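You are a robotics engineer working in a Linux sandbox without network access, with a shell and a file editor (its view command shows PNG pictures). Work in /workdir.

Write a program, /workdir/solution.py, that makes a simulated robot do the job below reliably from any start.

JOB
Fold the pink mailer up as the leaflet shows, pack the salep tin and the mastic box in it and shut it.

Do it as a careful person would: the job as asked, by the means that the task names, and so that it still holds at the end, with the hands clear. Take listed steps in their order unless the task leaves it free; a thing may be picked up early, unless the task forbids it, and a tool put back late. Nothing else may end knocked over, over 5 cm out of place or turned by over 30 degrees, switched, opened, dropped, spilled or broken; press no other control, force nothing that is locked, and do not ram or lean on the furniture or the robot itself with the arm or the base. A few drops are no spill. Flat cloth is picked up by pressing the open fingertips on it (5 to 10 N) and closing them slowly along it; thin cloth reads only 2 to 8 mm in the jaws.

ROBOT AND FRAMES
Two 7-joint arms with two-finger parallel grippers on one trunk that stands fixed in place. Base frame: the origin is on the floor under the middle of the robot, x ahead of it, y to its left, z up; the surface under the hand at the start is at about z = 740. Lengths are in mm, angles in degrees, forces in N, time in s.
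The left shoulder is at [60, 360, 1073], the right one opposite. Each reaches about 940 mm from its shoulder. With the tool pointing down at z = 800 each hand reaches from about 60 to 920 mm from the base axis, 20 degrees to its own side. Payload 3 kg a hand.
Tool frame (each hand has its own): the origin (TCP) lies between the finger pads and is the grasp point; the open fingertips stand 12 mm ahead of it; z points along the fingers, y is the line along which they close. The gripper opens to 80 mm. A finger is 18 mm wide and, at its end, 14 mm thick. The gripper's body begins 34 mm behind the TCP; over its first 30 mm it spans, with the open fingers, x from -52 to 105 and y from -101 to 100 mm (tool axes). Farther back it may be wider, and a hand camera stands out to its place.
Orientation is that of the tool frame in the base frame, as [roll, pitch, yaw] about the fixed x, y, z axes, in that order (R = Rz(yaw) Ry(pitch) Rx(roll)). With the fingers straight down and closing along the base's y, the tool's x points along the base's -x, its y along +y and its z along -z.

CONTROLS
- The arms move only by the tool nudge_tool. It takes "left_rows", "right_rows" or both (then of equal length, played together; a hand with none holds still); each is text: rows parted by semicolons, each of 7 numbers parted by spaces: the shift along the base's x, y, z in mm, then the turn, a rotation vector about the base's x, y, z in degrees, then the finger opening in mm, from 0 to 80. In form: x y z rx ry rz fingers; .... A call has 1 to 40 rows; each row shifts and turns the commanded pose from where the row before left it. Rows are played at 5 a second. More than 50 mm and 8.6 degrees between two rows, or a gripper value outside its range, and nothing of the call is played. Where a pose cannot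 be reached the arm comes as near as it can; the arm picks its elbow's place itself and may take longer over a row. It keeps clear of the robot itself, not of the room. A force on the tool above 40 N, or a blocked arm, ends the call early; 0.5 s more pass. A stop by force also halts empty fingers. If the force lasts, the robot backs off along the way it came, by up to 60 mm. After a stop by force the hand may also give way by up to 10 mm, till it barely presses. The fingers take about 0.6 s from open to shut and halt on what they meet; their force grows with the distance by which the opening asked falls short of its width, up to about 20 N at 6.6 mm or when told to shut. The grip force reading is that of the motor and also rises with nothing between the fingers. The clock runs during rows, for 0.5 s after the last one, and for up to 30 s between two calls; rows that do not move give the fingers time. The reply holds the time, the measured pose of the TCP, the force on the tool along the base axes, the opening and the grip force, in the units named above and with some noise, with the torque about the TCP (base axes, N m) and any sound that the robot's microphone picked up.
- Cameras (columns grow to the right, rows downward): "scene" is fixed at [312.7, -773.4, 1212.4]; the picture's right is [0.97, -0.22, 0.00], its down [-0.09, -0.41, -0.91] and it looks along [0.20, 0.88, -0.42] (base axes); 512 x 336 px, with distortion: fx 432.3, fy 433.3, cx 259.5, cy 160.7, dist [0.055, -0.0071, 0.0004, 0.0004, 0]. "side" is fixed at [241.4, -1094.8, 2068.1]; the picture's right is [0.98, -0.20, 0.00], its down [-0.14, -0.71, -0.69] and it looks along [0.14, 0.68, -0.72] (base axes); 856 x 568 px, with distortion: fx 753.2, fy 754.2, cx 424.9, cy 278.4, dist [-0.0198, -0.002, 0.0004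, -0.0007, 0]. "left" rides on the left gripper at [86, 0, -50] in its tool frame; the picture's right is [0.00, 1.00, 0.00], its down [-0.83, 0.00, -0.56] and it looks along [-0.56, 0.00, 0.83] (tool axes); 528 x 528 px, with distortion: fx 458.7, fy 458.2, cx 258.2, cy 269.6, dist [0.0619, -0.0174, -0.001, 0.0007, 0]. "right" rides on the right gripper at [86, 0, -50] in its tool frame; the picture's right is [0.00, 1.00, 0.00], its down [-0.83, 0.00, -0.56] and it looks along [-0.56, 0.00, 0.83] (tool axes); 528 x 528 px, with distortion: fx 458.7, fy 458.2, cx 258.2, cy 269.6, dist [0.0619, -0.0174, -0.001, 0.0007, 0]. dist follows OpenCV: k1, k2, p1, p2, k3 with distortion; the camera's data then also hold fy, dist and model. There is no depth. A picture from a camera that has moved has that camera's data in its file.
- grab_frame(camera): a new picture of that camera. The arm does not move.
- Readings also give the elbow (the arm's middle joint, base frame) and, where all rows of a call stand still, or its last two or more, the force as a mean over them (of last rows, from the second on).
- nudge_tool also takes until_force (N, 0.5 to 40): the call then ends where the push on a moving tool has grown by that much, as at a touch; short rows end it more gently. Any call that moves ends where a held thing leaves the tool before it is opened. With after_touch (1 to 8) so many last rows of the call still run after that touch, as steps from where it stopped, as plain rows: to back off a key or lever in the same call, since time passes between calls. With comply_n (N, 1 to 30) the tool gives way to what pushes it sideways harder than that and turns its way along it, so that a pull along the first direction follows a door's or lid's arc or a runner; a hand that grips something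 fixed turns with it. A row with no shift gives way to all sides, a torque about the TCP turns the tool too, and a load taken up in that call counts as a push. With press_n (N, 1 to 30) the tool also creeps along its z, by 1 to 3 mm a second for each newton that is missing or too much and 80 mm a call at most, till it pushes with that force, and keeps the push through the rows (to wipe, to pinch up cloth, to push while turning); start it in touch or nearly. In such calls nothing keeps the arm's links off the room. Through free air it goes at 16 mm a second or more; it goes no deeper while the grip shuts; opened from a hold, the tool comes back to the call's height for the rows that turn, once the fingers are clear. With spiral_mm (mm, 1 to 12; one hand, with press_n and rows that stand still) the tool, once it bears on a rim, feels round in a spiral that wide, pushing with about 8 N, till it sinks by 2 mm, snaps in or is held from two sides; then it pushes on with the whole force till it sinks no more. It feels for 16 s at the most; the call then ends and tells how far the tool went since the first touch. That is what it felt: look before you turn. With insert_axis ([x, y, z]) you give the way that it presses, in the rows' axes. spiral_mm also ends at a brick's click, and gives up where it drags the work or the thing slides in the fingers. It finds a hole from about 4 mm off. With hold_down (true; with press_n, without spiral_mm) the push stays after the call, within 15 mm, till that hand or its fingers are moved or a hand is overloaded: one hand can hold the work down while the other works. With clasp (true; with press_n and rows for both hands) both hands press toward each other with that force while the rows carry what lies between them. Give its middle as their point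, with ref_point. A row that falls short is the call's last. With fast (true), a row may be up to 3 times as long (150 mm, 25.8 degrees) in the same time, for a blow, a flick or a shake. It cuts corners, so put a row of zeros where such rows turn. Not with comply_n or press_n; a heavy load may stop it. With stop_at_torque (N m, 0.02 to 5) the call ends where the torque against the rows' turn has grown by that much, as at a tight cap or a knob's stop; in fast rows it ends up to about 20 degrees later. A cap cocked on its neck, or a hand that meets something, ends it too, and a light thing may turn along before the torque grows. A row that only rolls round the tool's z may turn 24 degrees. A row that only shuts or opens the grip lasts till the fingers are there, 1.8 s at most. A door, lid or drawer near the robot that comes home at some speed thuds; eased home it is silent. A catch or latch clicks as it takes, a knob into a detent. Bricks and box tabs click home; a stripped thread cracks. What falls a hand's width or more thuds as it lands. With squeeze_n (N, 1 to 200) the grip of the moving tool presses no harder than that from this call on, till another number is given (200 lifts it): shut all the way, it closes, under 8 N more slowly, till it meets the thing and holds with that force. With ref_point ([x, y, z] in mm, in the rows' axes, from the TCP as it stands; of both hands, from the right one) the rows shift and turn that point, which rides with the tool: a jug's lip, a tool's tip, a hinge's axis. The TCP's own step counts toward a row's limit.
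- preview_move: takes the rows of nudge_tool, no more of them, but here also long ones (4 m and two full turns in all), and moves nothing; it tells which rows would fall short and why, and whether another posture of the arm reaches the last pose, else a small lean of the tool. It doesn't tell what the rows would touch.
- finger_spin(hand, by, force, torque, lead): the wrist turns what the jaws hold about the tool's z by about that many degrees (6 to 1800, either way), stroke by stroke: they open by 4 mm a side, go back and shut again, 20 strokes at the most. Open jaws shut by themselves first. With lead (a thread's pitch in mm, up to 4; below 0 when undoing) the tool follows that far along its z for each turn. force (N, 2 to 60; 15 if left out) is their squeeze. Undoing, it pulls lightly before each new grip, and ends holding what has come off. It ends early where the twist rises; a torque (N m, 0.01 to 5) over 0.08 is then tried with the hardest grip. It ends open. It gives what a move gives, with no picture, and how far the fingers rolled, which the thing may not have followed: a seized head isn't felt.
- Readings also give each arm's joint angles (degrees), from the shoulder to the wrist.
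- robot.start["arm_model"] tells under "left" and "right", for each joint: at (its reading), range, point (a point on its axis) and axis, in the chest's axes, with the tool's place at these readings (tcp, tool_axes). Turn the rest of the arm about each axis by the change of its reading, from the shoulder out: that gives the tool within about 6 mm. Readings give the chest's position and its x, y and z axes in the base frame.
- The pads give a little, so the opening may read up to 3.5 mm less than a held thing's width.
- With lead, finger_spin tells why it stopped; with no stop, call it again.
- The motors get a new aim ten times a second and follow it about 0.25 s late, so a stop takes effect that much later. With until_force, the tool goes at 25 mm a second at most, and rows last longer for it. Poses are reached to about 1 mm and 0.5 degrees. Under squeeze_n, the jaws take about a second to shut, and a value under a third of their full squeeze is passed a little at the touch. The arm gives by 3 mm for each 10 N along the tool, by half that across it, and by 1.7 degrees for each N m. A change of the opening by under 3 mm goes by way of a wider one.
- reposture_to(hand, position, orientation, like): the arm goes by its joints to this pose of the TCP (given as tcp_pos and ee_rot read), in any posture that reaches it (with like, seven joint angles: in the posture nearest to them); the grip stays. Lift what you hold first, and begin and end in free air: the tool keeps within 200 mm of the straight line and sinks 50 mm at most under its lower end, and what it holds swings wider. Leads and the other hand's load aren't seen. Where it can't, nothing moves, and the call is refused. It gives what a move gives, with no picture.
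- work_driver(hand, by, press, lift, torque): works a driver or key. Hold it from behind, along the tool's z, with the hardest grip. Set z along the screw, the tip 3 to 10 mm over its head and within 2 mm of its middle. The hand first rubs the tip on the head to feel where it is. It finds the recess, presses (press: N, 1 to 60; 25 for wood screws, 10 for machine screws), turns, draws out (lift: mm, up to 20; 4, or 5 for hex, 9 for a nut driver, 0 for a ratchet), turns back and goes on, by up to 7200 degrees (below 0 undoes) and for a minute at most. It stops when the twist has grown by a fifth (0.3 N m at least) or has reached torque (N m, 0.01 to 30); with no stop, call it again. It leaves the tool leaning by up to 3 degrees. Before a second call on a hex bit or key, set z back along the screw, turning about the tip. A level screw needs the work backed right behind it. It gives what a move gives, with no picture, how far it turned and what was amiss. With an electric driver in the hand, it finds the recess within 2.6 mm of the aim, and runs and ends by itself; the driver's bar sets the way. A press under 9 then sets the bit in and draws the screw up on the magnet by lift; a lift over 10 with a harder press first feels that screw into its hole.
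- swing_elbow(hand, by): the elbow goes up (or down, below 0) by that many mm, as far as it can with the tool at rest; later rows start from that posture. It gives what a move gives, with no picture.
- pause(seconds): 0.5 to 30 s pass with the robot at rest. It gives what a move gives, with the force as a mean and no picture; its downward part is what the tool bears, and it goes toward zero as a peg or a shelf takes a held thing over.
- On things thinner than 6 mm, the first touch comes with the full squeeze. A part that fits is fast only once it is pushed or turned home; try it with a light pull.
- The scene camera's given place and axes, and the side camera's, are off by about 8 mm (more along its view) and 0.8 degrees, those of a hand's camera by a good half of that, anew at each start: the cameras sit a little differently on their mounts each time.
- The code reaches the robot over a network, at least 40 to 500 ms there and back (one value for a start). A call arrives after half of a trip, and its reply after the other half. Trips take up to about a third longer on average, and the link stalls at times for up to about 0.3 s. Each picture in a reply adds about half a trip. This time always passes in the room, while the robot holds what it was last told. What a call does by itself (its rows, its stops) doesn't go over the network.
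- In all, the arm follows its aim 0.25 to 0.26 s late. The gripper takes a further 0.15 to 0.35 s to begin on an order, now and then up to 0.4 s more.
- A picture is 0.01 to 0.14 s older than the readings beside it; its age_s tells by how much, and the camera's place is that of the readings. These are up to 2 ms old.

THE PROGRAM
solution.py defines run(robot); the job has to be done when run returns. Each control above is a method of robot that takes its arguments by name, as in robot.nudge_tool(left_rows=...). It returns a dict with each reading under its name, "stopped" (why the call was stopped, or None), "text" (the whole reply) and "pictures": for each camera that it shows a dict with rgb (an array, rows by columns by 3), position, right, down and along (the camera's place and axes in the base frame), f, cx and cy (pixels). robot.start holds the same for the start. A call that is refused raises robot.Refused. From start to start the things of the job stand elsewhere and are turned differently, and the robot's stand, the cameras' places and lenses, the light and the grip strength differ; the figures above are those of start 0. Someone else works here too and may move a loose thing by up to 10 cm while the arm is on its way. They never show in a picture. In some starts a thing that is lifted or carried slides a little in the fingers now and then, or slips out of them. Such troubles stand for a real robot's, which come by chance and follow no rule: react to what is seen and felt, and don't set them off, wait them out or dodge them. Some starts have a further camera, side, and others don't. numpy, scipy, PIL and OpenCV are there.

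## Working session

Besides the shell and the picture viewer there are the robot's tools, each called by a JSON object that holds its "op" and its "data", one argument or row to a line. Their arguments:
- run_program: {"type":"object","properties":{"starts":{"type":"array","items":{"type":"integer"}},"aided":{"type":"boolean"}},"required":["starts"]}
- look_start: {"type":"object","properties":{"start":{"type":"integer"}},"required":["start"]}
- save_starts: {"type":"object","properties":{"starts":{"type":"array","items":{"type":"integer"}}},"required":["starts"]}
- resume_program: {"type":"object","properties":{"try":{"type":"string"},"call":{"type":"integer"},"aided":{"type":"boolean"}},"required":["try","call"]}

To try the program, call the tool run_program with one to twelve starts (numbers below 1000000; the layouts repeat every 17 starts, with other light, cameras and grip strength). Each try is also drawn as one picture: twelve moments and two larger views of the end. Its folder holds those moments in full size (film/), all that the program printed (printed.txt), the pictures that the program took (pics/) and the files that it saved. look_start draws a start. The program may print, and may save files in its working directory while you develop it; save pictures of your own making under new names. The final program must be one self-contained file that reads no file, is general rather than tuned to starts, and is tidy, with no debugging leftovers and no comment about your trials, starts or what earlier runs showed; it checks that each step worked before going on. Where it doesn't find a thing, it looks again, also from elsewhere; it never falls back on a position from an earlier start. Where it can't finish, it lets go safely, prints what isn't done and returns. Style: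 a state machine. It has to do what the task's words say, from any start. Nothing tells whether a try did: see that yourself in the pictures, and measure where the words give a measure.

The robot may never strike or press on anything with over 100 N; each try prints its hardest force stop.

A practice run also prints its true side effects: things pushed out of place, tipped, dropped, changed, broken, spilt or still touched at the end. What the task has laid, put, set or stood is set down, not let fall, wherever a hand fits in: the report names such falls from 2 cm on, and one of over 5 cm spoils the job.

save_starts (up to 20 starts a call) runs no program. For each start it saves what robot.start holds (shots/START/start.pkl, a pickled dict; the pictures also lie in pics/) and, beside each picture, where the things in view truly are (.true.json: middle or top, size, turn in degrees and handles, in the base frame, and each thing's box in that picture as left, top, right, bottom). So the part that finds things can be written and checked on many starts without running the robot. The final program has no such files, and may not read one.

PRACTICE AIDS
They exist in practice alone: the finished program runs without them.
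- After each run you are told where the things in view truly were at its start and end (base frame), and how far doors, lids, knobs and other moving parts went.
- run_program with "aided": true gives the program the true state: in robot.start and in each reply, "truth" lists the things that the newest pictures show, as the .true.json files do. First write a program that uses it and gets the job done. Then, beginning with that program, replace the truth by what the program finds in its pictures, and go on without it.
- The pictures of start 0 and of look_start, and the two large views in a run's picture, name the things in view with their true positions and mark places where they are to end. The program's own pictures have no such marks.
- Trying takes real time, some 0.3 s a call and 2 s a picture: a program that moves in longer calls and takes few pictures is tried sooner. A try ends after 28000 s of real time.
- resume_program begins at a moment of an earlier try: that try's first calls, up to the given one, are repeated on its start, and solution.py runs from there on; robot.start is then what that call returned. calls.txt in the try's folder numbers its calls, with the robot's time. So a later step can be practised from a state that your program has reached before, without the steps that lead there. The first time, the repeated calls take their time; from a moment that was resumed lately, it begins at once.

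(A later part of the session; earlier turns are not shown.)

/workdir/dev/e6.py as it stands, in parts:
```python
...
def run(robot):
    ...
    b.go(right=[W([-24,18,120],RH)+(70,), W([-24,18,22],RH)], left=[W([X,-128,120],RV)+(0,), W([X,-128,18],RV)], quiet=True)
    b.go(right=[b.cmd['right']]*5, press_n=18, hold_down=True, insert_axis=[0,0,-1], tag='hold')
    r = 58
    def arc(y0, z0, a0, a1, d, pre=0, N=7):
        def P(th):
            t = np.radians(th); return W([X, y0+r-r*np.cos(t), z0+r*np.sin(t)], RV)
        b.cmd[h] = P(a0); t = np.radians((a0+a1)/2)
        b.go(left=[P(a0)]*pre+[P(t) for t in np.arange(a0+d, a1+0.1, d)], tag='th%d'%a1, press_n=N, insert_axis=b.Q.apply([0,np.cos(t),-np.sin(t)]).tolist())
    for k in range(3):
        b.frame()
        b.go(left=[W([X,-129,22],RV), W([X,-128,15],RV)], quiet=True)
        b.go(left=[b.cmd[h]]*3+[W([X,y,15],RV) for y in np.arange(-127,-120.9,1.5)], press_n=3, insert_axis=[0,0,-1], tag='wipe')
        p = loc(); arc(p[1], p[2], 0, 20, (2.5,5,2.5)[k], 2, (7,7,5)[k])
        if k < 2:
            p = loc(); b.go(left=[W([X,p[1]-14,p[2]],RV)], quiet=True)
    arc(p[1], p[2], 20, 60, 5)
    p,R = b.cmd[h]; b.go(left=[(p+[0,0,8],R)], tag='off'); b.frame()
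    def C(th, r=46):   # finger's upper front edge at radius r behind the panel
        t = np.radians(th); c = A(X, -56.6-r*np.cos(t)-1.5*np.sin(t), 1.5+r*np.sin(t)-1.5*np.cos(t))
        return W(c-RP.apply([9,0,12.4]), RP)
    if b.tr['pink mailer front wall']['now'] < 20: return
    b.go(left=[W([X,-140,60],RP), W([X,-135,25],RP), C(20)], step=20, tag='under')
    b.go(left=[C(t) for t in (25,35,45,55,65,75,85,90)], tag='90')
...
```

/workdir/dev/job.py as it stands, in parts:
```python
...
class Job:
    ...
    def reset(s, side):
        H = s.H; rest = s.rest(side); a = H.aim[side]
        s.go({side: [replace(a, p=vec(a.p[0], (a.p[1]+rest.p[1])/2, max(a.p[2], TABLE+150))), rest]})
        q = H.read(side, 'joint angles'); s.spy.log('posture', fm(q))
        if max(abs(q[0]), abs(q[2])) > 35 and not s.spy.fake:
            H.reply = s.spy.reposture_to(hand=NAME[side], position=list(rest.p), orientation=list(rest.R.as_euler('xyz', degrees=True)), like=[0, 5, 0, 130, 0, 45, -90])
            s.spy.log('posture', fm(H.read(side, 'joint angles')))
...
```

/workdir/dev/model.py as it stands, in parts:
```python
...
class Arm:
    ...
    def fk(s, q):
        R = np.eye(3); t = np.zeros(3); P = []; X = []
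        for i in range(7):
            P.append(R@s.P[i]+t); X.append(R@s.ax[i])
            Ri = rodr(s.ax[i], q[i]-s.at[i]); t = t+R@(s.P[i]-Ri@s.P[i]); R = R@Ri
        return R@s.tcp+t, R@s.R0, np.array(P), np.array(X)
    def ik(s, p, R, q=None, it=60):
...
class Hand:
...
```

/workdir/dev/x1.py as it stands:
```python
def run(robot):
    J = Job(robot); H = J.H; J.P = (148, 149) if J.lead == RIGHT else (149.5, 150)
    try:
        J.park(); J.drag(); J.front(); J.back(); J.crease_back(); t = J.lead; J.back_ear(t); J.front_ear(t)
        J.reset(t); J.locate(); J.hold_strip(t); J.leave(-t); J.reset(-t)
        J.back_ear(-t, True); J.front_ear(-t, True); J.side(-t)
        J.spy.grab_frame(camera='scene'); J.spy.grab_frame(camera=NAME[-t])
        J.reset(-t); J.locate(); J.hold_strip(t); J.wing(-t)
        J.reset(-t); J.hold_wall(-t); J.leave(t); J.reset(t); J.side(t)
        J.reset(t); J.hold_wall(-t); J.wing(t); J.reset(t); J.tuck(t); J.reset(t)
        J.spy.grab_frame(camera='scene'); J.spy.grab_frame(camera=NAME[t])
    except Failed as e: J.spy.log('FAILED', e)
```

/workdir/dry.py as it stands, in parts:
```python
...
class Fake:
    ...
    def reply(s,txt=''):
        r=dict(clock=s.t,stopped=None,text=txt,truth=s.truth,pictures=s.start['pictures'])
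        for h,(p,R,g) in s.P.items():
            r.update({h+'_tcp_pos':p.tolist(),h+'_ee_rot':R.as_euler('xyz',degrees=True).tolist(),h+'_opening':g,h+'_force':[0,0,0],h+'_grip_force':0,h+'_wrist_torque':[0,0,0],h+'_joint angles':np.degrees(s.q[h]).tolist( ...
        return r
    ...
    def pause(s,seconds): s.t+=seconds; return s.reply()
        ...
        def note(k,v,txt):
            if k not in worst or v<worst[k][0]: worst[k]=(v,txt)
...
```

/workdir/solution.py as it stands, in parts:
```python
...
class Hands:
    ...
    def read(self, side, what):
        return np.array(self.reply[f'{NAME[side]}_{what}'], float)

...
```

```bash
cd /workdir; cat dry.py; cat dd.sh; cat dev/model.py; cat /tmp/k.py; cat l.sh; cat m.py
```

```text
"""dry.py START [yaw x y]: plays solution.py on a kinematic stand-in and reports clearances."""
import sys, pickle, json, runpy, copy; sys.path.insert(0,'dev')
from model import *
EDGES=[240,380,450,305,300,354,293,293,390,300,293,307,248,280,430,353,396]
class Refused(Exception): pass
class Fake:
    Refused=Refused
    def __init__(s,n):
        s.start=pickle.load(open('shots/%d/start.pkl'%n,'rb')); s.edge=EDGES[n]; s.t=0; s.ang={}
        s.truth=[t for t in json.load(open('shots/%d/pics/000_side.true.json'%n))['things'] if t['name'] in('pink mailer','salep tin','mastic box')]
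        s.start['truth']=s.truth
        s.P={h:[np.array(s.start[h+'_tcp_pos'],float),Rot.from_euler('xyz',s.start[h+'_ee_rot'],degrees=True),s.start[h+'_opening']] for h in ARMS}
        s.q={h:np.radians(s.start[h+'_joint angles']) for h in ARMS}
    def expect(s,F,ang):
        s.truth[:]=[t for t in s.truth if t['name'] in('pink mailer','salep tin','mastic box')]+[dict(name='pink mailer '+n,now={**s.ang,**ang}.get(k,0),axis=[1,0,0]) for n,k in (('back wall','B'),('lid','LID'),('tuck flap','T'))]
        m=[t for t in s.truth if t['name']=='pink mailer'][0]
        if F is not None: m['centre']=[F.x,F.y,741]; m['yaw']=F.yaw
        s.ang.update(ang)
    def reply(s,txt=''):
        r=dict(clock=s.t,stopped=None,text=txt,truth=s.truth,pictures=s.start['pictures'])
        for h,(p,R,g) in s.P.items():
            r.update({h+'_tcp_pos':p.tolist(),h+'_ee_rot':R.as_euler('xyz',degrees=True).tolist(),h+'_opening':g,h+'_force':[0,0,0],h+'_grip_force':0,h+'_wrist_torque':[0,0,0],h+'_joint angles':np.degrees(s.q[h]).tolist()})
        return r
    def grab_frame(s,camera): return s.reply()
    def pause(s,seconds): s.t+=seconds; return s.reply()
    def nudge_tool(s,**kw):
        rows={h:np.array([[float(v) for v in r.split()] for r in kw[h+'_rows'].split(';')]) for h in ARMS if h+'_rows' in kw}
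        n=len(next(iter(rows.values()))); assert n<=40; worst={}
        def note(k,v,txt):
            if k not in worst or v<worst[k][0]: worst[k]=(v,txt)
        m=[t for t in s.truth if t['name']=='pink mailer'][0]; o=np.array([*m['centre'][:2],740.]); Q=Rot.from_euler('z',m['yaw'],degrees=True)
        for i in range(n):
            for h,R in rows.items():
                assert np.linalg.norm(R[i,:3])<=50.01 and np.linalg.norm(R[i,3:6])<=8.6 and 0<=R[i,6]<=80, R[i]
                s.P[h]=[s.P[h][0]+R[i,:3],Rot.from_rotvec(R[i,3:6],degrees=True)*s.P[h][1],R[i,6]]
            if i%3 and i<n-1: continue
            H={h:Hand(h,*s.P[h],s.q[h]) for h in ARMS}
            for h in H: s.q[h]=H[h].q
            d=hand_gap(H['left'],H['right'])
            if d[0]<(5 if 'hub' in d[1]+d[2] else 12): note('gap',d[0],'GAP %.0f %s/%s@%d'%(*d,i))
            for h in rows:
                a=H[h]; mg=np.degrees(np.minimum(a.q-ARMS[h].rng[:,0],ARMS[h].rng[:,1]-a.q))
                if a.ep>1 or a.er>.5: note(h+'u',-a.ep,'UNREACH %s %.0f %.0f@%d'%(h[0],a.ep,a.er,i))
                if mg.min()<5: note(h+'j',mg.min(),'%s.j%d=%.0f@%d'%(h[0],mg.argmin()+1,np.degrees(a.q[mg.argmin()]),i))
                lo=a.lowest(s.edge)
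                if lo[0]<10: note(h+'t',lo[0],'%s.%s-table %.0f@%d'%(h[0],lo[1],lo[0],i))
                for k,(R,t) in fold(s.ang).items():
                    for part,d in a.part_dist(o+Q.apply(_PTS[k]@R.T+t)).items():
                        if part not in('tip','shank') and d-1.5<5: note(h+k,d,'%s.%s-%s %.0f@%d'%(h[0],part,k,d-1.5,i))
        s.t+=n*.2+.8
        return s.reply('; '.join(v[1] for v in worst.values()))
from model import _PTS
runpy.run_path('solution.py')['run'](Fake(int(sys.argv[1])))
#!/bin/bash
# dd.sh STARTS: compact dry run
export OMP_NUM_THREADS=1 OPENBLAS_NUM_THREADS=1
printf "%s\n" "$@" | xargs -P2 -I{} sh -c './d.sh {} > /tmp/d{}.txt'
for s in "$@"; do cat /tmp/d$s.txt | grep -v -E " [lr].cam-table 1[0-9]@[0-9]*$" | sed -E 's/:[0-9]+ +/ /; s/@[0-9]+//g' | awk '{k=$0; sub(/^#[0-9]+ /,"",k); if(k!=p) printf "%s | ", $0; p=k} END{print ""}' | cut -c1-${W:-420}; done
"""Offline model: arm kinematics, hand shape, mailer panels, clearances, drawing."""
import numpy as np, pickle, cv2
from scipy.spatial.transform import Rotation as Rot
AM = pickle.load(open('/workdir/shots/0/start.pkl','rb'))['arm_model']
def rodr(a, t):
    K = np.array([[0,-a[2],a[1]],[a[2],0,-a[0]],[-a[1],a[0],0]]); return np.eye(3)+np.sin(t)*K+(1-np.cos(t))*K@K
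class Arm:
    def __init__(s, h):
        m = AM[h]; s.at = np.radians(m['at']); s.rng = np.radians(m['range']); s.P = np.array(m['point'])+[0,0,1073]
        s.ax = np.array(m['axis']); s.ax /= np.linalg.norm(s.ax,axis=1)[:,None]
        s.tcp = np.array(m['tcp'])+[0,0,1073]; s.R0 = np.array(m['tool_axes']).T
        s.nom = np.radians([0,0,0,125,0,55,0.]); s.h = h
    def fk(s, q):
        R = np.eye(3); t = np.zeros(3); P = []; X = []
        for i in range(7):
            P.append(R@s.P[i]+t); X.append(R@s.ax[i])
            Ri = rodr(s.ax[i], q[i]-s.at[i]); t = t+R@(s.P[i]-Ri@s.P[i]); R = R@Ri
        return R@s.tcp+t, R@s.R0, np.array(P), np.array(X)
    def ik(s, p, R, q=None, it=60):
        q = s.at.copy() if q is None else q.copy()
        for k in range(it):
            p0, R0, P, X = s.fk(q)
            e = np.r_[(p-p0)/300, Rot.from_matrix(R@R0.T).as_rotvec()]
            J = np.vstack([np.cross(X, p0-P).T/300, X.T]); n = np.linalg.norm(e)
            if n > 0.3: e *= 0.3/n
            Ji = J.T@np.linalg.inv(J@J.T+1e-4*np.eye(6))
            pull = (s.nom-q)*np.array([.2,0,1,0,.15,0,0])*(0.25 if k < it-8 else 0)
            dq = Ji@e+(np.eye(7)-Ji@J)@pull
            q = np.clip(q+dq, s.rng[:,0], s.rng[:,1])
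            if n < 1e-4 and np.abs(dq).max() < 3e-3: break
        p0, R0, P, X = s.fk(q)
        return q, np.linalg.norm(p-p0), np.degrees(Rot.from_matrix(R@R0.T).magnitude())
ARMS = {h: Arm(h) for h in ('left','right')}
def boxes(g):
    B = [('slab',(0,0,-67),(20,102,33)), ('block',(-42,0,-62.5),(12,20,18.5)), ('cam',(90,0,-64),(16,14,16)), ('stick',(50,0,-85),(30,5,14)), ('bump',(0,-45,-128),(22,50,22))]
    for s in (1,-1):
        B += [('tip',(0,s*(g/2+7),2.7),(9,7,9.7)), ('shank',(0,s*(g/2+13),-14),(10,7,7)), ('shank',(0,s*(g/2+17),-27),(10.5,10,7))]
    return B
def box_pts(c, h, d=6):
    ax = [np.linspace(-h[i],h[i],max(2,int(2*h[i]/d)+1)) for i in range(3)]
    G = np.stack(np.meshgrid(*ax,indexing='ij'),-1).reshape(-1,3)
    return G[(np.abs(np.abs(G)-h)<1e-6).any(1)]+c
def box_sdf(P, c, h):
    d = np.abs(P-c)-h; return np.linalg.norm(np.maximum(d,0),axis=1)+np.minimum(d.max(1),0)
def seg_sdf(P, a, b, r):
    t = np.clip((P-a)@(b-a)/max((b-a)@(b-a),1e-9),0,1); return np.linalg.norm(P-a-t[:,None]*(b-a),axis=1)-r
class Hand:
    def __init__(s, h, p, R, g, q=None, exact=False):
        s.h, s.p, s.R, s.g = h, np.array(p,float), R.as_matrix(), g
        s.q, s.ep, s.er = (q, 0, 0) if exact else ARMS[h].ik(s.p, s.R, q); _,_,P,X = ARMS[h].fk(s.q)
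        T = lambda v: s.R@np.array(v,float)+s.p
        f = X[4]*np.sign(X[4]@(P[5]-P[3])); W = P[4]+f*(f@(P[5]-P[4])); a = X[5]*(1 if h == 'right' else -1)
        s.caps = [('l7',T([0,0,-145]),T([0,0,-250]),45), ('l6',W-a*5,W+a*25,46), ('l6',W,T([0,0,-207]),44), ('hub',W+a*75,W+a*85,48), ('fore',W+a*88,W+a*75-f*190,34), ('fore',W+a*20-f*230,W-f*370,56), ('upper',P[0],P[3],65)]
        s.B = boxes(g)
    def sdf(s, P):
        L = (P-s.p)@s.R
        D = [box_sdf(L,np.array(c),np.array(h)) for n,c,h in s.B]+[seg_sdf(P,a,b,r) for n,a,b,r in s.caps]
        D = np.array(D); i,j = np.unravel_index(D.argmin(),D.shape); return D[i,j], ([b[0] for b in s.B]+[c[0] for c in s.caps])[i], j
    def part_dist(s, P):
        L = (P-s.p)@s.R; out = {}
        for n,c,h in s.B: out[n] = min(out.get(n,1e9), box_sdf(L,np.array(c),np.array(h)).min())
        for n,a,b,r in s.caps: out[n] = min(out.get(n,1e9), seg_sdf(P,a,b,r).min())
        return out
    def lowest(s, edge=0):
        T = lambda P: np.minimum(box_sdf(P,np.array([edge+500,0,700]),np.array([500,900,40])), box_sdf(P,np.array([0,0,700]),np.array([165,900,40]))).min()
        out = [(T(box_pts(np.array(c),np.array(h),8)@s.R.T+s.p),n) for n,c,h in s.B if n not in ('tip','shank')]+[(T(np.linspace(a,b,8))-r,n) for n,a,b,r in s.caps]
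        return min(out)
def hand_gap(a, b):
    for u in (a,b): u.caps = [(n,p,q,r-(16 if n == 'hub' and r == 48 else 0)) for n,p,q,r in u.caps]
    best = (1e9,)
    for u,v in ((a,b),(b,a)):
        for n,c,h in u.B:
            d,m,_ = v.sdf(box_pts(np.array(c),np.array(h),10)@u.R.T+u.p); best = min(best,(d,u.h[0]+'.'+n,v.h[0]+'.'+m))
        for n,p,q,r in u.caps:
            d,m,_ = v.sdf(np.linspace(p,q,20)); best = min(best,(d-r,u.h[0]+'.'+n,v.h[0]+'.'+m))
    return best
# panels: name -> (parent, hinge point, hinge axis, polygon) in the flat blank's frame
def panels():
    P = {'base': (None,None,None,[(-88.3,-56.6),(88.3,-56.6),(88.3,56.6),(-88.3,56.6)]),
         'F': ('base',(0,-56.6),(-1,0),[(-85,-56.6),(85,-56.6),(85,-114.2),(-85,-114.2)]),
         'B': ('base',(0,56.6),(1,0),[(-85,56.6),(85,56.6),(85,114.4),(-85,114.4)]),
         'LID': ('B',(0,114.4),(1,0),[(-77,114.4),(77,114.4),(77,224.2),(-77,224.2)]),
         'T': ('LID',(0,224.2),(1,0),[(-72.3,224.2),(72.3,224.2),(72.3,254),(66,269),(50,275.5),(-50,275.5),(-66,269),(-72.3,254)])}
    for k,s in (('l',-1),('r',1)):
        m = lambda pts,t=1: [(s*x,t*y) for x,y in pts]
        ear = [(85,58.7),(134,58.7),(137,62),(137,96),(113,110),(85,112)]
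        P[k+'fe'] = ('F',(s*85,0),(0,-s),m(ear,-1)); P[k+'be'] = ('B',(s*85,0),(0,-s),m(ear))
        P[k+'o'] = ('base',(s*88.3,0),(0,-s),m([(88.3,-57.5),(146.4,-57.5),(146.4,57.5),(88.3,57.5)]))
        P[k+'t'] = (k+'o',(s*146.4,0),(0,-s),m([(146.4,-53.5),(153.1,-53.3),(153.1,53.3),(146.4,53.5)]))
        P[k+'i'] = (k+'t',(s*153.1,0),(0,-s),m([(153.1,-53.3),(208.5,-50.3),(208.5,50.3),(153.1,53.3)]))
        P[k+'w'] = ('LID',(s*77,0),(0,-s),m([(77,117.5),(92,122),(110,139),(125.8,164),(125.8,201),(77,217)]))
    return P
PAN = panels()
def fold(ang):
    T = {}
    for n,(par,pt,ax,poly) in PAN.items():
        if par is None: T[n] = (np.eye(3),np.array([0,0,1.5])); continue
        R,t = T[par]; Ri = rodr(np.array([*ax,0.]),np.radians(ang.get(n,0))); c = np.array([*pt,0.])
        T[n] = (R@Ri, t+R@(c-Ri@c))
    return T
_PTS = {}
for n,v in PAN.items():
    poly = np.array(v[3],np.float32); lo,hi = poly.min(0),poly.max(0)
    g = [(x,y) for x in np.arange(lo[0],hi[0],5) for y in np.arange(lo[1],hi[1],5) if cv2.pointPolygonTest(poly,(float(x),float(y)),False)>=0]
    for a,b in zip(poly,np.roll(poly,-1,0)): g += list(np.linspace(a,b,int(np.linalg.norm(a-b)/3)+2))
    _PTS[n] = np.c_[np.array(g),np.zeros(len(g))]
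class Scene:
    def __init__(s, o=(520,0,740), yaw=-90, edge=0):
        s.edge = edge
        s.o = np.array(o,float); s.Q = Rot.from_euler('z',yaw,degrees=True); s.q = {'left':None,'right':None}
    def check(s, ang, hands, tag='', lim=12, draw=None):
        T = fold(ang); H = {}
        for h,(p,R,g) in hands.items():
            H[h] = Hand(h, s.o+s.Q.apply(np.array(p,float)), s.Q*R, g, s.q[h]); s.q[h] = H[h].q
        out = tag
        if len(H) == 2: d = hand_gap(H['left'],H['right']); out += ' gap %.0f %s/%s' % d
        for h,a in H.items():
            out += ' | %s' % h[0]
            mg = np.degrees(np.minimum(a.q-ARMS[h].rng[:,0],ARMS[h].rng[:,1]-a.q))
            if a.ep > 1 or a.er > .5: out += ' UNREACH %.0f %.0f' % (a.ep,a.er)
            if mg.min() < 15: out += ' j%d@%.0f' % (mg.argmin()+1, np.degrees(a.q[mg.argmin()]))
            lo = a.lowest(s.edge)
            if lo[0] < lim: out += ' table:%s %.0f' % (lo[1],lo[0])
            for n,(R,t) in T.items():
                for part,d in a.part_dist(s.o+s.Q.apply(_PTS[n]@R.T+t)).items():
                    if d-1.5 < (lim if part not in ('tip','shank') else 3): out += ' %s-%s %.0f' % (part,n,d-1.5)
        print(out); s.last = (T,H)
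        if draw is not None: draw.append(s.draw(tag))
        return H
    def draw(s, tag='', views=((1,0,0,0,0,1),(0,1,0,0,0,1),(1,0,0,0,1,0)), sc=0.8):
        T,H = s.last; ims = []
        for v in views:
            im = np.full((340,440,3),255,np.uint8); M = np.array(v,float).reshape(2,3); c0 = np.array([220,320 if v[5] else 200])
            px = lambda P: np.round(c0+(np.atleast_2d(P)@M.T)*[sc,-sc]).astype(np.int32)
            L = lambda P: s.Q.inv().apply(P-s.o)
            if v[5]: cv2.line(im,(0,320),(440,320),(150,150,150))
            for h,a in H.items():
                col = (0,120,255) if h=='left' else (0,150,0)
                for n,c,hh in a.B: cv2.polylines(im,[cv2.convexHull(px(L(box_pts(np.array(c),np.array(hh),500)@a.R.T+a.p)))],True,col)
                for n,p,q,r in a.caps[:4]:
                    u = np.linspace(0,6.28,20); C = np.c_[np.cos(u),np.sin(u)]*r*sc
                    cv2.polylines(im,[cv2.convexHull(np.vstack([px(L(p))+C,px(L(q))+C]).astype(np.int32))],True,tuple(int(x*.4+150) for x in col))
            for n,(R,t) in T.items(): cv2.polylines(im,[px(np.c_[np.array(PAN[n][3]),np.zeros(len(PAN[n][3]))]@R.T+t)],True,(220,0,80))
            cv2.putText(im,tag,(4,14),0,.45,(0,0,0)); ims.append(im)
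        return np.hstack(ims)
import sys; sys.path.insert(0,'dev')
from model import *
exec(open('dev/core.py').read())
def track(arm,q,poses,W=np.ones(7),n=6,pull=0):
    out=[]
    for a,b in zip(poses,poses[1:]):
        m=int(max(1,np.linalg.norm(b.p-a.p)/8,(abs(wrap(b.az-a.az))+abs(b.lean-a.lean)+abs(b.tilt-a.tilt))/2))
        for k in np.arange(1,m+1)/m:
            P=Pose(a.p+(b.p-a.p)*k,a.az+wrap(b.az-a.az)*k,a.lean+(b.lean-a.lean)*k,a.tilt+(b.tilt-a.tilt)*k); R=P.R.as_matrix()
            for it in range(4):
                p0,R0,Pj,X=arm.fk(q); e=np.r_[(P.p-p0)/300,Rot.from_matrix(R@R0.T).as_rotvec()]
                J=np.vstack([np.cross(X,p0-Pj).T/300,X.T])*W
                q=np.clip(q+W*(J.T@np.linalg.solve(J@J.T+1e-5*np.eye(6),e)),arm.rng[:,0],arm.rng[:,1])
        out.append(q)
    return out
def swivel(arm,p,R,j3):
    q=np.radians([-70,20,70,130,-20,45,-70.]); R=R.as_matrix()
    for t in np.linspace(0,1,40).tolist()+[1]*20:
        p0,R0,Pj,X=arm.fk(q); e=np.r_[(p-p0)/300,Rot.from_matrix(R@R0.T).as_rotvec()]
        J=np.vstack([np.cross(X,p0-Pj).T/300,X.T]); J=np.vstack([J,[0,0,0,0,1,0,0]]); e=np.r_[e,np.radians(j3)-q[4]]
        q=q+.7*J.T@np.linalg.solve(J@J.T+1e-3*np.eye(7),e)
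    return q
if __name__=='__main__':
  M=Frame(516,-60,-90); side=LEFT; arm=ARMS['left']
  def back(a):
    g = np.interp(a, (40, 90), (78, 36)); r = np.interp(a, (60, 100), (35, 43))
    return M.pose(side, (85+r*cos(a)+1.5*sin(a), 57.5-r*sin(a)+1.5*cos(a), 35), -min(a, 90), -27, 0, grip=g, ref=(-9, -g/2, 12.4))
  rest=Pose(vec(540,330,970),90); a=back(-22); out=M.along(side*cos(22), sin(22))
  way=[rest,a.moved(70*out).up(60),a]+[back(t) for t in (0,30,60,90,120,146,120,90,72)]
  for q in track(arm,np.radians([7.9,-3.3,-4.5,138.6,0.2,44.8,-86.8]),way): print(np.degrees(q).round(0))
  for j5 in (-25,-40,-50,-60):
    q0=swivel(arm,rest.p,rest.R,j5); print('like',np.degrees(q0).round(0),arm.fk(q0)[2][3].round(0))
    for i,q in enumerate(track(arm,q0,way)):
        if i in(1,3,5,7,10): print('  ',np.degrees(q).round(0),arm.fk(q)[2][3].round(0))
#!/bin/bash
# l.sh RUN_START from to
awk -v a=${2:-0} -v b=${3:-9999} '/^#/{n=substr($1,2)+0} n>=a && n<=b' runs/$1*/log.txt | sed -E 's/stopped in row ([0-9]+) \((.)[a-z ]*\): the force on the tool passed.*/STOP row \1 \2/; s/stopped in row ([0-9]+) \((.)[a-z ]*\): the force on the tool changed.*/touch \1/; s/ +/ /g; s/#([0-9]+) ([a-z_]+):[0-9]+ t=[0-9]+/\1 \2/; s/\| \|/|/; s/ 74[12] y/ y/; s/ t0 / /; s/\.[0-9] ?\|/ |/' | cut -c1-${W:-190}
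import sys,glob
from PIL import Image
# montage: m.py rundir [cols] [size] [first] [last]
d=sys.argv[1]; cols=int(sys.argv[2]) if len(sys.argv)>2 else 3; sz=int(sys.argv[3]) if len(sys.argv)>3 else 500
fs=[f for f in sorted(glob.glob(glob.glob('runs/'+d+'*')[0]+'/pics/*.png')) if not f.split('/')[-1].startswith('000_')]
a=int(sys.argv[4]) if len(sys.argv)>4 else 0; b=int(sys.argv[5]) if len(sys.argv)>5 else len(fs)
fs=fs[a:b]; print([f.split('/')[-1] for f in fs])
ims=[Image.open(f).convert('RGB') for f in fs]
ims=[i.resize((sz,int(sz*i.size[1]/i.size[0])),Image.LANCZOS) for i in ims]
h=max(i.size[1] for i in ims)
W=Image.new('RGB',(sz*cols,h*((len(ims)+cols-1)//cols)))
for k,i in enumerate(ims): W.paste(i,((k%cols)*sz,(k//cols)*h))
W.save('pics/m.png')
```

```bash
cd /workdir; cat d.sh; cp /tmp/k.py dev/k.py; python3 - <<'E'
import numpy as np
for r in ('052_start15','052_start9'):
    q=np.loadtxt('runs/%s/q.txt'%r)
    print(r, q.shape)
    for row in q[::6]: print(' '.join('%4.0f'%v for v in row))
E
```

```text
#!/bin/bash
for s in "$@"; do echo "== $s"; python3 dry.py $s 2>&1 | grep -E "GAP|UNREACH|\.j[0-9]|table|Error|line |\.[a-z0-9]+-[A-Za-z]+ " | sed 's/t=.*| m [^y]*y[-0-9]* t[^ ]*/ /' | cut -c1-200; done
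052_start15 (136, 17)
   1    8   22   -3  140    4   18 -161   80   10   -3   -6  139   -0   44  -86   80
   7    7   -3   -4  139   -0   44  -86   80   12   29    1  127   -1   24 -149   80
  13    7   -3   -4  139   -0   44  -86   80    5   21    4  143   -5   16 -147   80
  19   10   24    5  120   -5   37 -161    0  -13   16   10  130   -5   34 -179   80
  25   10   38    4  117   -8   26 -159    0   18   49   19  102   30   19  -89   80
  31   -8   36   24  120   10   24 -178    0   18   49   19  102   30   19  -88   80
  37   -1   34   14  122   42   26 -119   30   16   46   18  108   31   18  -91   70
  43    7   36   16  119   41   23 -109   30   16   46   18  108   31   18  -91   70
  49    8   24    7  125   34   31 -105   30   16   46   18  108   31   18  -91   70
  55   23   46   14  102   35   23  -90   80    5   38    8  118  -14   26 -155    0
  61   23   49   15  100   35   21  -91   80    5   38    8  118  -14   26 -154    0
  67   23   49   15  100   35   21  -91   80  -16   38   29  121    1   22 -173    0
  73   24   48   14  102   33   20  -89   70   -9   36   20  124   36   23 -116   30
  79   11   -3   -7  139   -0   45  -86   70   -1   25   14  126   30   28 -104   30
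  85   16   31   12  131   53   15 -115   70   25   58    1   72   -1   49  -64    2
  91   16   31   12  131   53   15 -116   70   27   26    3   98    3   63  -62    2
  97   16   31   12  131   53   15 -116   70   21   37   12  109   -4   42 -145   30
 103   15   31   12  131   53   15 -116   70   19   38   15  112   -8   39 -142   30
 109   15   31   12  131   53   15 -116   70  106   68  -61  128  104   29  -28   36
 115   15   31   12  131   53   15 -116   70   99   56  -65  138  110   54  -48    0
 121   15   31   12  131   53   15 -116   70    4   27   10  137   53   19 -129   70
 127    8   -3   -4  139    0   45  -87   70    3   27   11  138   53   18 -129   70
 133   39   44    7   99  138  -28 -103    6    3   27   11  138   53   18 -129   70
052_start9 (152, 17)
   1   12   11   -2  163    4    6 -155   80    5   -3   -2  139   -0   44  -86   80
   7   35   17    3  129   -2   35  -42    0   12    9    5  141   -2   30  -80    0
  13   60   14  -14  136    6   30   22    0   -8   18   27  132  -16   33 -147    0
  19   10   44   27  117   28   11  -90   80   -1   34   17  128  -29   22 -138    0
  25   10   44   28  117   28   11  -90   80   -0   34   17  128  -29   22 -137    0
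  31    8   41   27  122   29   11  -93   70  -21   34   37  137   28   10 -106   30
  37    8   41   27  122   29   11  -93   70   -8   35   34  132   26    9  -94   30
  43    8   41   27  122   29   11  -93   70   -6   37   33  131   27    8  -95   30
  49   -2   33   13  128  -23   21 -152    0   15   45   27  112   19   11  -73   80
  55   -2   33   13  128  -23   21 -151    0   16   49   27  110   18    9  -74   80
  61  -23   26   30  136   32   24 -118   30   17   43   25  113   20   11  -73   70
  67  -13   31   32  133   32   17 -109   30   18   47   25  112   19    9  -73   70
  73    3   29   13  127   44   26  -29    2   -6   -3    9  139    1   44  -88   70
  79   33    3   11  148  -75   21   24    2    2   31   27  138   43    7 -109   70
  85   17   48   15   89    2   68 -152   30    2   31   27  138   43    7 -109   70
  91   22   35   12  117   -4   36 -144   30    2   31   27  138   43    7 -109   70
  97   -0   39    9   92   -2   80 -172   30    2   31   27  138   43    7 -109   70
 103   51   18  -20  151  115   19  -81    0    2   31   27  138   43    7 -109   70
 109   32   -3  -29  139   -2   44  -85    0    1   31   27  138   43    7 -109   70
 115   32   26  -16  139   73   28 -142   70   -4   35   30  125   25   26 -114   78
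 121   32   26  -16  139   73   28 -142   70   42   43    7  101  136  -27  -98    3
 127   32   26  -16  139   73   28 -142   70   42   39    8  104  135  -30  -97   36
 133   32   26  -16  139   73   28 -142   70   44   37   16  113  133  -30  -83    0
 139   32   26  -16  139   73   28 -142   70   26   37   14  111  155  -30 -122    0
 145   32   26  -16  139   73   28 -142   70   25   38   17  110  151  -31 -118    0
 151   32   26  -16  139   73   28 -142   70   26   39   17  109  151  -32 -117    0
```

```bash
cd /workdir; W=200 ./l.sh 052_start15 | grep -v bear | tail -70
```

```text
68 lift R[-20.5 297.1 56.9] f[-0.3 0.6 0.4] g0 | F=88 T=26 | m 600 77 y180 
69 lift L[-6.7 138.2 45.5] f[-0.8 -0.6 0.5] g79 | F=88 T=26 | m 600 77 y180 
70 over L[-0.3 130.8 40.8] f[-0.3 -0.3 -0.7] g70.1 R[0.2 314.1 63.5] f[0.0 -0.3 0.8] g29 | F=88 T=26 | m 600 77 y180 
71 over R[0.4 298.4 23.3] f[-0.0 0.6 -0.5] g29 | F=88 T=26 | m 600 77 y180 
72 hold L[-0.3 130.7 17.9] f[0.2 -0.1 -0.4] g70 | F=88 T=26 | m 600 77 y180 
76 over R[0.1 219.6 46.4] f[-1.0 3.5 -0.4] g29 | F=88 T=117 | m 600 77 y180 
77 over R[0.9 282.4 93.8] f[0.0 -0.4 -0.7] g29 | F=88 T=60 | m 600 77 y180 
78 over L[-0.4 131.7 114.7] f[-0.7 0.3 0.6] g69 | F=88 T=60 | m 600 77 y180 
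79 back L[59.6 -253.4 231.5] f[-0.1 0.4 -0.5] g69 | F=88 T=60 lfe=-11 rfe=-11 | m 600 77 y180 
80 back R[-27.2 262.4 86.9] f[-0.1 0.8 -0.1] g40 | F=88 T=60 rfe=-11 | m 600 77 y180 
81 back R[-27.0 243.7 46.0] f[0.0 -0.5 0.7] g40 | F=88 T=60 rfe=-11 | m 600 77 y180 
82 back R[-27.8 244.6 46.1] f[0.2 -0.1 0.4] g2 | F=88 T=65 rfe=-11 | m 599 78 y-180 
83 back R[-27.8 223.3 50.4] f[0.1 0.1 2.1] g2 | T=91 | m 517 -60 y-90 
84 hold_strip L[-186.0 2.4 39.7] f[0.3 -0.1 0.2] g69 | F=87 T=91 lfe=-11 | m 517 -61 y-90 
85 hold L[-185.3 2.9 17.8] f[0.7 -0.9 1.8] g69 | F=87 T=91 lfe=-11 | m 517 -61 y-90 
89 back R[-28.5 -99.5 148.1] f[2.0 -2.6 3.7] g2 | F=87 B=135 LID=10 T=-24 lfe=-11 rfe=-11 lbe=-1 | m 517 -61 y-90 
90 dwell | F=87 B=136 LID=9 T=-25 lfe=-11 rfe=-11 lbe=-2 | m 517 -61 y-90 
91 back R[-28.6 92.6 215.6] f[-0.7 0.2 1.2] g2 | F=87 B=79 LID=2 lfe=-11 lbe=-1 rbe=-1 | m 517 -61 y-90 
92 back R[-28.6 92.9 214.5] f[0.9 0.8 0.2] g50 | F=87 B=77 LID=1 T=1 lfe=-11 lbe=-1 rbe=-1 | m 517 -61 y-90 
93 back R[171.5 92.4 255.8] f[-0.0 -0.4 0.7] g50 | F=87 B=77 LID=1 T=1 lfe=-11 lbe=-1 rbe=-1 | m 517 -61 y-90 
94 crease_back R[-33.2 138.9 34.0] f[1.0 -0.4 -0.1] g30 | F=87 B=77 LID=1 T=1 lfe=-11 lbe=-1 rbe=-1 | m 517 -61 y-90 
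95 crease_back R[-35.2 86.3 52.8] f[-0.1 0.6 0.2] g30 | F=87 B=88 LID=1 T=1 lfe=-11 lbe=-1 rbe=-1 | m 517 -61 y-90 
96 crease_back R[-34.9 60.9 58.9] f[-0.1 0.5 0.5] g30 | F=87 B=107 LID=2 T=1 lfe=-11 lbe=-1 rbe=-1 | m 517 -61 y-90 
97 crease_back R[-34.4 44.2 55.0] f[-0.4 2.3 0.3] g29 | F=87 B=120 LID=2 T=1 lfe=-11 lbe=-1 rbe=-1 | m 517 -61 y-90 
98 crease_back R[-33.9 32.8 47.1] f[0.8 2.1 2.3] g29 | F=87 B=136 LID=2 T=1 lfe=-11 lbe=-2 rbe=-2 | m 517 -61 y-90 
crease 136.6 r 48.9
99 crease R[-34.7 32.9 44.3] f[0.1 -0.5 6.3] g29 | F=87 B=138 LID=1 T=1 lfe=-11 lbe=-5 rbe=-5 | m 517 -61 y-90 
crease 139.1 r 46.9
100 crease R[-35.2 32.0 42.1] f[0.2 0.2 10.1] g30 | F=87 B=141 LID=2 T=1 lfe=-11 lbe=-10 rbe=-10 | m 517 -61 y-90 
crease 141.8 r 46.1
101 crease R[-34.9 30.4 39.9] f[2.3 0.2 12.4] g30 | F=87 B=144 LID=2 T=1 lfe=-11 lbe=-17 rbe=-17 | m 517 -61 y-90 
crease 145.2 r 46.0
102 crease R[-35.1 29.5 38.6] f[2.9 0.5 13.0] g30 | F=87 B=146 LID=2 T=1 lfe=-11 lbe=-23 rbe=-23 | m 517 -61 y-90 
crease 147.2 r 45.9
103 crease R[-35.3 28.3 37.3] f[0.7 3.5 13.3] g30 | F=87 B=149 LID=2 T=1 lfe=-11 lbe=-28 rbe=-28 | m 517 -61 y-90 
crease 149.4 r 46.2
104 crease R[-35.3 29.2 37.6] f[-0.7 5.8 7.4] g29 | F=87 B=148 LID=2 T=1 lfe=-11 lbe=-28 rbe=-28 | m 516 -61 y-90 
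creased 149.1
105 crease_back R[-34.2 139.3 33.1] f[0.1 -0.4 -0.4] g30 | F=87 B=88 T=1 lfe=-11 lbe=-13 rbe=-13 | m 516 -61 y-90 
106 crease_back R[215.4 139.5 113.8] f[0.4 -0.0 0.2] g30 | F=87 B=88 lfe=-11 lbe=-13 rbe=-13 | m 516 -61 y-90 
107 back_ear R[142.9 41.6 42.2] f[0.1 1.6 0.4] g78 | lfe=-11 rfe=-11 lbe=-13 rbe=-13 | m 516 -61 y-90 
108 back_ear R[30.9 17.3 42.1] f[0.8 -0.1 -0.5] g36 | F=80 B=83 lfe=-11 rfe=-12 lbe=-13 rbe=143 | m 516 -61 y-90 
109 dwell | F=80 B=83 lfe=-11 rfe=-12 lbe=-13 rbe=142 | m 516 -61 y-90 
110 back_ear R[76.7 -0.1 41.9] f[0.8 0.3 0.2] g51 | F=80 B=82 lfe=-11 rfe=-12 lbe=-13 rbe=83 | m 516 -61 y-90 
111 back_ear R[76.9 0.8 87.7] f[-0.7 0.7 0.3] g51 | B=82 lfe=-11 rfe=-12 lbe=-13 rbe=83 | m 516 -61 y-90 
112 front_ear R[135.0 -96.4 34.4] f[0.2 -0.2 0.9] g0 | F=80 lfe=-11 rfe=-12 lbe=-13 rbe=83 | m 516 -61 y-90 
113 front_ear R[118.3 -34.8 34.7] f[1.6 -1.3 0.9] g0 | F=89 lfe=-11 rfe=64 lbe=-13 rbe=83 | m 516 -61 y-90 
114 front_ear R[70.1 -29.0 38.1] f[0.3 -0.1 -0.4] g0 | F=83 B=82 lfe=-11 rfe=146 lbe=-13 rbe=83 | m 516 -60 y-90 
115 dwell | F=82 B=82 lfe=-11 rfe=146 lbe=-13 rbe=83 | m 516 -60 y-90 
116 front_ear R[117.6 -34.4 34.6] f[-0.1 0.3 0.7] g0 | F=82 lfe=-11 rfe=85 lbe=-13 rbe=83 | m 516 -60 y-90 
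117 front_ear R[118.5 -35.1 78.6] f[-0.2 -0.1 0.7] g0 | F=82 lfe=-11 rfe=85 lbe=-13 rbe=83 | m 516 -60 y-90 
118 reset R[268.0 22.3 229.9] f[-0.5 0.8 -0.1] g0 | F=82 B=82 lfe=-11 lbe=-13 | m 516 -60 y-90 
posture [95.4 44.1 -96.1 135.1 51.4 62.8 -122.9]
119 reset R[269.9 23.8 230.1] f[1.0 -0.1 -0.3] g0 | F=82 B=82 lfe=-11 lbe=-13 | m 516 -60 y-90 
posture [5.8 -3.1 -2.2 138.6 -0.1 44.7 -86.1]
120 hold_strip R[184.2 -0.2 39.9] f[0.6 -0.2 -0.4] g70 | lfe=-11 rfe=85 lbe=-13 rbe=83 | m 516 -60 y-90 
121 hold R[183.6 -0.1 17.8] f[-2.0 -0.2 1.3] g70 | lfe=-11 rfe=85 lbe=-13 rbe=83 | m 516 -60 y-90 
126 leave L[-214.6 1.4 54.9] f[0.2 -0.6 0.2] g70 | lfe=-11 rfe=85 lbe=-13 rbe=83 | m 516 -60 y-90 
127 reset L[-391.1 23.3 231.0] f[-0.7 -0.2 0.0] g70 | F=82 B=82 T=1 lfe=-11 rfe=85 lbe=-13 rbe=83 | m 516 -60 y-90 
posture [7.9 -3.3 -4.5 138.6 0.2 44.8 -86.8]
128 back_ear L[-144.8 42.5 41.8] f[-0.0 -0.1 0.3] g77 | B=82 lfe=-11 rfe=85 lbe=-13 rbe=83 | m 516 -60 y-90 
129 back_ear L[-45.3 7.0 42.6] f[-1.5 -0.1 -0.2] g35 | F=81 B=87 lfe=-11 rfe=85 lbe=121 rbe=83 | m 516 -60 y-90 left hand out of reach, approached as far as the arm can: row 19 (row 19: the arm would 
130 dwell | F=81 B=87 lfe=-11 rfe=85 lbe=121 rbe=83 | m 516 -60 y-90 
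131 back_ear L[-91.0 -10.1 43.2] f[-0.6 0.0 0.7] g50 | F=81 lfe=-11 rfe=85 lbe=70 rbe=83 | m 516 -60 y-90 
132 back_ear L[-99.2 10.3 45.2] f[-0.4 -0.4 -0.4] g29 | B=87 lfe=-11 rfe=85 lbe=70 rbe=83 | m 516 -60 y-90 
133 back_ear L[-99.3 9.7 45.4] f[1.4 -0.9 2.8] g6 | B=86 lfe=-11 rfe=85 lbe=72 rbe=83 ro=-2 | m 517 -60 y-90 
134 back_ear L[-99.3 3.2 38.5] f[1.0 1.9 3.7] g5 | B=92 lfe=-11 rfe=85 lbe=72 rbe=83 ro=-1 | m 516 -60 y-90 
135 back_ear L[-98.6 2.5 37.4] f[0.5 0.8 0.5] g35 | B=88 lfe=-11 rfe=85 lbe=70 rbe=83 | m 516 -60 y-90 
136 back_ear L[-98.7 2.7 82.7] f[0.1 1.0 -0.9] g35 | lfe=-11 rfe=85 lbe=70 rbe=83 | m 516 -60 y-90 
FAILED lbe = 70
```

```bash
cd /workdir; python3 - <<'E'
s=open('dev/model.py').read()
s=s.replace("ARMS = {h: Arm(h)", '''def _step(s, q, p, R, it=4):
    for k in range(it):
        p0,R0,Pj,X = s.fk(q); e = np.r_[(p-p0)/300, Rot.from_matrix(R@R0.T).as_rotvec()]
        if np.abs(e).max() < 2e-4: break
        J = np.vstack([np.cross(X,p0-Pj).T/300, X.T])
        dq = J.T@np.linalg.solve(J@J.T+1e-5*np.eye(6), e); qn = q+dq
        out = (qn < s.rng[:,0]) | (qn > s.rng[:,1])
        if out.any():
            J = J*~out; dq = J.T@np.linalg.solve(J@J.T+1e-4*np.eye(6), e)
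        q = np.clip(q+dq*min(1, .3/max(1e-9, np.abs(dq).max())), s.rng[:,0], s.rng[:,1])
    return q
def _near(s, like, p, R):
    q = like.copy()
    for k in range(80):
        p0,R0,Pj,X = s.fk(q); e = np.r_[(p-p0)/300, Rot.from_matrix(R@R0.T).as_rotvec()]; e *= min(1, .3/max(1e-9, np.linalg.norm(e)))
        J = np.vstack([np.cross(X,p0-Pj).T/300, X.T]); Ji = J.T@np.linalg.inv(J@J.T+1e-4*np.eye(6))
        q = np.clip(q+Ji@e+(np.eye(7)-Ji@J)@(like-q)*(.3 if k < 70 else 0), s.rng[:,0], s.rng[:,1])
    return q
Arm.step = _step; Arm.near = _near
ARMS = {h: Arm(h)''')
s=s.replace("s.q, s.ep, s.er = (q, 0, 0) if exact else ARMS[h].ik(s.p, s.R, q); _,_,P,X = ARMS[h].fk(s.q)",
"s.q, s.ep, s.er = (q, 0, 0) if exact else ARMS[h].ik(s.p, s.R, q); p0,R0,P,X = ARMS[h].fk(s.q)\n        s.ep = np.linalg.norm(p0-s.p); s.er = np.degrees(Rot.from_matrix(s.R@R0.T).magnitude()); s.elbow = P[3]")
open('dev/model.py','w').write(s)
s=open('dry.py').read()
s=s.replace("""                s.P[h]=[s.P[h][0]+R[i,:3],Rot.from_rotvec(R[i,3:6],degrees=True)*s.P[h][1],R[i,6]]
""","""                for k in range(3):
                    s.P[h]=[s.P[h][0]+R[i,:3]/3,Rot.from_rotvec(R[i,3:6]/3,degrees=True)*s.P[h][1],R[i,6]]
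                    q=ARMS[h].step(s.q[h],s.P[h][0],s.P[h][1].as_matrix()); dq=np.degrees(np.abs(q-s.q[h]).max())*3; s.q[h]=q
                    if dq>25: note(h+'v',-dq,'%s.fast %.0f@%d'%(h[0],dq,i))
                    if abs(np.degrees(q[5]))<12: note(h+'s',abs(q[5]),'%s.j6=%.0f@%d'%(h[0],np.degrees(q[5]),i))
            s.trace.append((s.n,copy.deepcopy(s.P),dict(s.q)))
""")
s=s.replace("Hand(h,*s.P[h],s.q[h]) for h in ARMS}","Hand(h,*s.P[h],s.q[h],True) for h in ARMS}")
s=s.replace("s.t=0; s.ang={}","s.t=0; s.ang={}; s.trace=[]; s.n=0")
s=s.replace("    def grab_frame(s,camera): return s.reply()","""    def reposture_to(s,hand,position,orientation,like):
        R=Rot.from_euler('xyz',orientation,degrees=True); s.P[hand]=[np.array(position),R,s.P[hand][2]]; s.n+=1
        s.q[hand]=ARMS[hand].near(np.radians(like),np.array(position),R.as_matrix()); s.trace.append(('reset',hand)); return s.reply()
    def grab_frame(s,camera): s.n+=1; return s.reply()""")
s=s.replace("def pause(s,seconds): s.t+=seconds;","def pause(s,seconds): s.n+=1; s.t+=seconds;")
s=s.replace("assert n<=40; worst={}","assert n<=40; worst={}; s.n+=1")
s=s.replace("runpy.run_path('solution.py')['run'](Fake(int(sys.argv[1])))","F=Fake(int(sys.argv[1])); runpy.run_path('solution.py')['run'](F); pickle.dump(F.trace,open('/tmp/trace%s.pkl'%sys.argv[1],'wb'))")
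open('dry.py','w').write(s)
s=open('dev/job.py').read()
s=s.replace("if max(abs(q[0]), abs(q[2])) > 35 and not s.spy.fake:","if max(abs(q[0]), abs(q[2])) > 35 or s.spy.fake:")
open('dev/job.py','w').write(s)
E
sed -i 's/GAP|UNREACH|/GAP|UNREACH|fast|/' d.sh; ./b.sh dev/job.py dev/x1.py; time W=8000 ./dd.sh 15
```

```text
== 15 | #81 crease_back r.block-LID -11 | #82 crease_back r.block-LID -12; r.slab-lw 2 | #83 crease_back r.block-LID -12 | #84 crease_back r.block-LID -9 | #88 back_ear r.block-rw -0 | #89 back_ear r.j6=-0; r.slab-F 3; r.j5=163 | #91 back_ear r.j5=163; r.j6=-1; r.slab-F 3 | #92 back_ear r.j6=-3 | #93 front_ear r.j6=-6 | #94 front_ear r.j6=-7 | #99 reset r.fast 34; r.j5=164; UNREACH r 62 19 | #106 back_ear l.block-lw -0 | #107 back_ear l.j6=-0; l.j6=-33; l.slab-F 3; GAP 8 l.fore/r.fore | #109 back_ear l.j6=-32; l.j6=-12; l.slab-F 3 | #110 back_ear l.j6=-32; l.block-LID -0; l.block-lw -0 | #112 back_ear l.j6=-31; l.block-LID 3; l.block-lw 1 | #113 back_ear l.j6=-29 | #114 back_ear l.j6=-33 | #115 front_ear l.j6=-7 | #120 front_ear l.j6=-31 | #121 front_ear l.j6=-33 | #122 front_ear l.j6=-32 | #123 front_ear l.fast 33; l.j6=-33 | #124 side l.j5=164; UNREACH l 11 3 | #125 touch UNREACH l 9 3; l.j5=164 | #126 pry UNREACH l 8 3; l.j5=164 | #127 side UNREACH l 8 3; l.j5=164 | #128 side UNREACH l 7 2; l.j5=164; l.fast 46 | #129 side UNREACH l 30 9; l.j5=164; l.fast 47 | #130 side UNREACH l 4 1; l.j5=164 | #131 side l.j5=164 | #133 side l.j5=163 | #134 side l.j6=-29 | #138 side l.j6=-33; l.slab-lt 4; l.slab-li 4 | #139 side l.j5=164; l.l6-T 2; l.slab-lt -1; l.slab-li -1; UNREACH l 4 1; l.slab-lo 1; l.slab-lfe 5 | #140 side UNREACH l 4 1; l.j5=164; l.l6-T 2; l.slab-lo 3; l.slab-lt 2; l.slab-li 2 | #141 side UNREACH l 4 1; l.j5=164; l.l6-T 1; l.slab-lo 3; l.slab-lt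 3; l.slab-li 3 | #142 side UNREACH l 3 1; l.j5=164; l.l6-T 1; l.slab-lo 4; l.slab-lt 4; l.slab-li 4 | #144 side UNREACH l 3 1; l.j5=164; l.l6-T -1; l.slab-lo 1; l.slab-lt 1; l.slab-li 1 | #145 side UNREACH l 2 1; l.j5=164; l.l6-T -3; l.slab-lfe 3; l.slab-lo -2; l.slab-lt -2; l.slab-li -2 | #146 side UNREACH l 2 1; l.j5=164; l.l6-T -6; l.slab-lfe 1; l.slab-lo -4; l.slab-lt -4; l.slab-li -4 | #147 side UNREACH l 2 1; l.j5=164; l.l6-T -8; l.slab-lfe -1; l.slab-lo -7; l.slab-lt -7; l.slab-li -7 | #148 side UNREACH l 2 1; l.j5=164; l.l6-T -10; l.slab-lfe -3; l.slab-lo -9; l.slab-lt -9; l.slab-li -9 | #150 side UNREACH l 13 4; l.j5=164 | #153 reset UNREACH l 113 33; l.j5=164 | #159 wing l.slab-lw 4 | #177 side r.j6=12 | #180 side r.j6=5 | #181 side r.j6=4 | #182 side r.j6=3 | #183 side r.j6=0 | #184 side r.j6=-0 | #186 side r.j6=-0; r.slab-rt 4; r.slab-ri 4 | #187 side r.j6=1; r.slab-rt -1; r.slab-ri -1; r.slab-ro 1; r.slab-rfe 5 | #188 side r.j6=3; r.slab-ro 3; r.slab-rt 2; r.slab-ri 2 | #189 side r.j6=3; r.slab-ro 3; r.slab-rt 3; r.slab-ri 3 | #190 side r.j6=3; r.slab-ro 4; r.slab-rt 4; r.slab-ri 4 | #192 side r.j6=2; r.slab-ro 1; r.slab-rt 1; r.slab-ri 1 | #193 side r.j6=2; r.slab-rfe 3; r.slab-ro -2; r.slab-rt -2; r.slab-ri -2 | #194 side r.j6=2; r.slab-rfe 1; r.slab-ro -4; r.slab-rt -4; r.slab-ri -4 | #195 side r.j6=1; r.slab-rfe -1; r.slab-ro -7; r.slab-rt -7; r.slab-ri -7 | #196 side r.j6=1; r.slab-rfe -3; r.slab-ro -9; r.slab-rt -9; r.slab-ri -9 | #198 side r.j6=2 | #205 wing r.slab-rw 4 | #216 tuck r.slab-T -1 | #218 tuck r.slab-T 4 | 
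real	1m28.369s
user	1m28.150s
sys	0m0.176s
```

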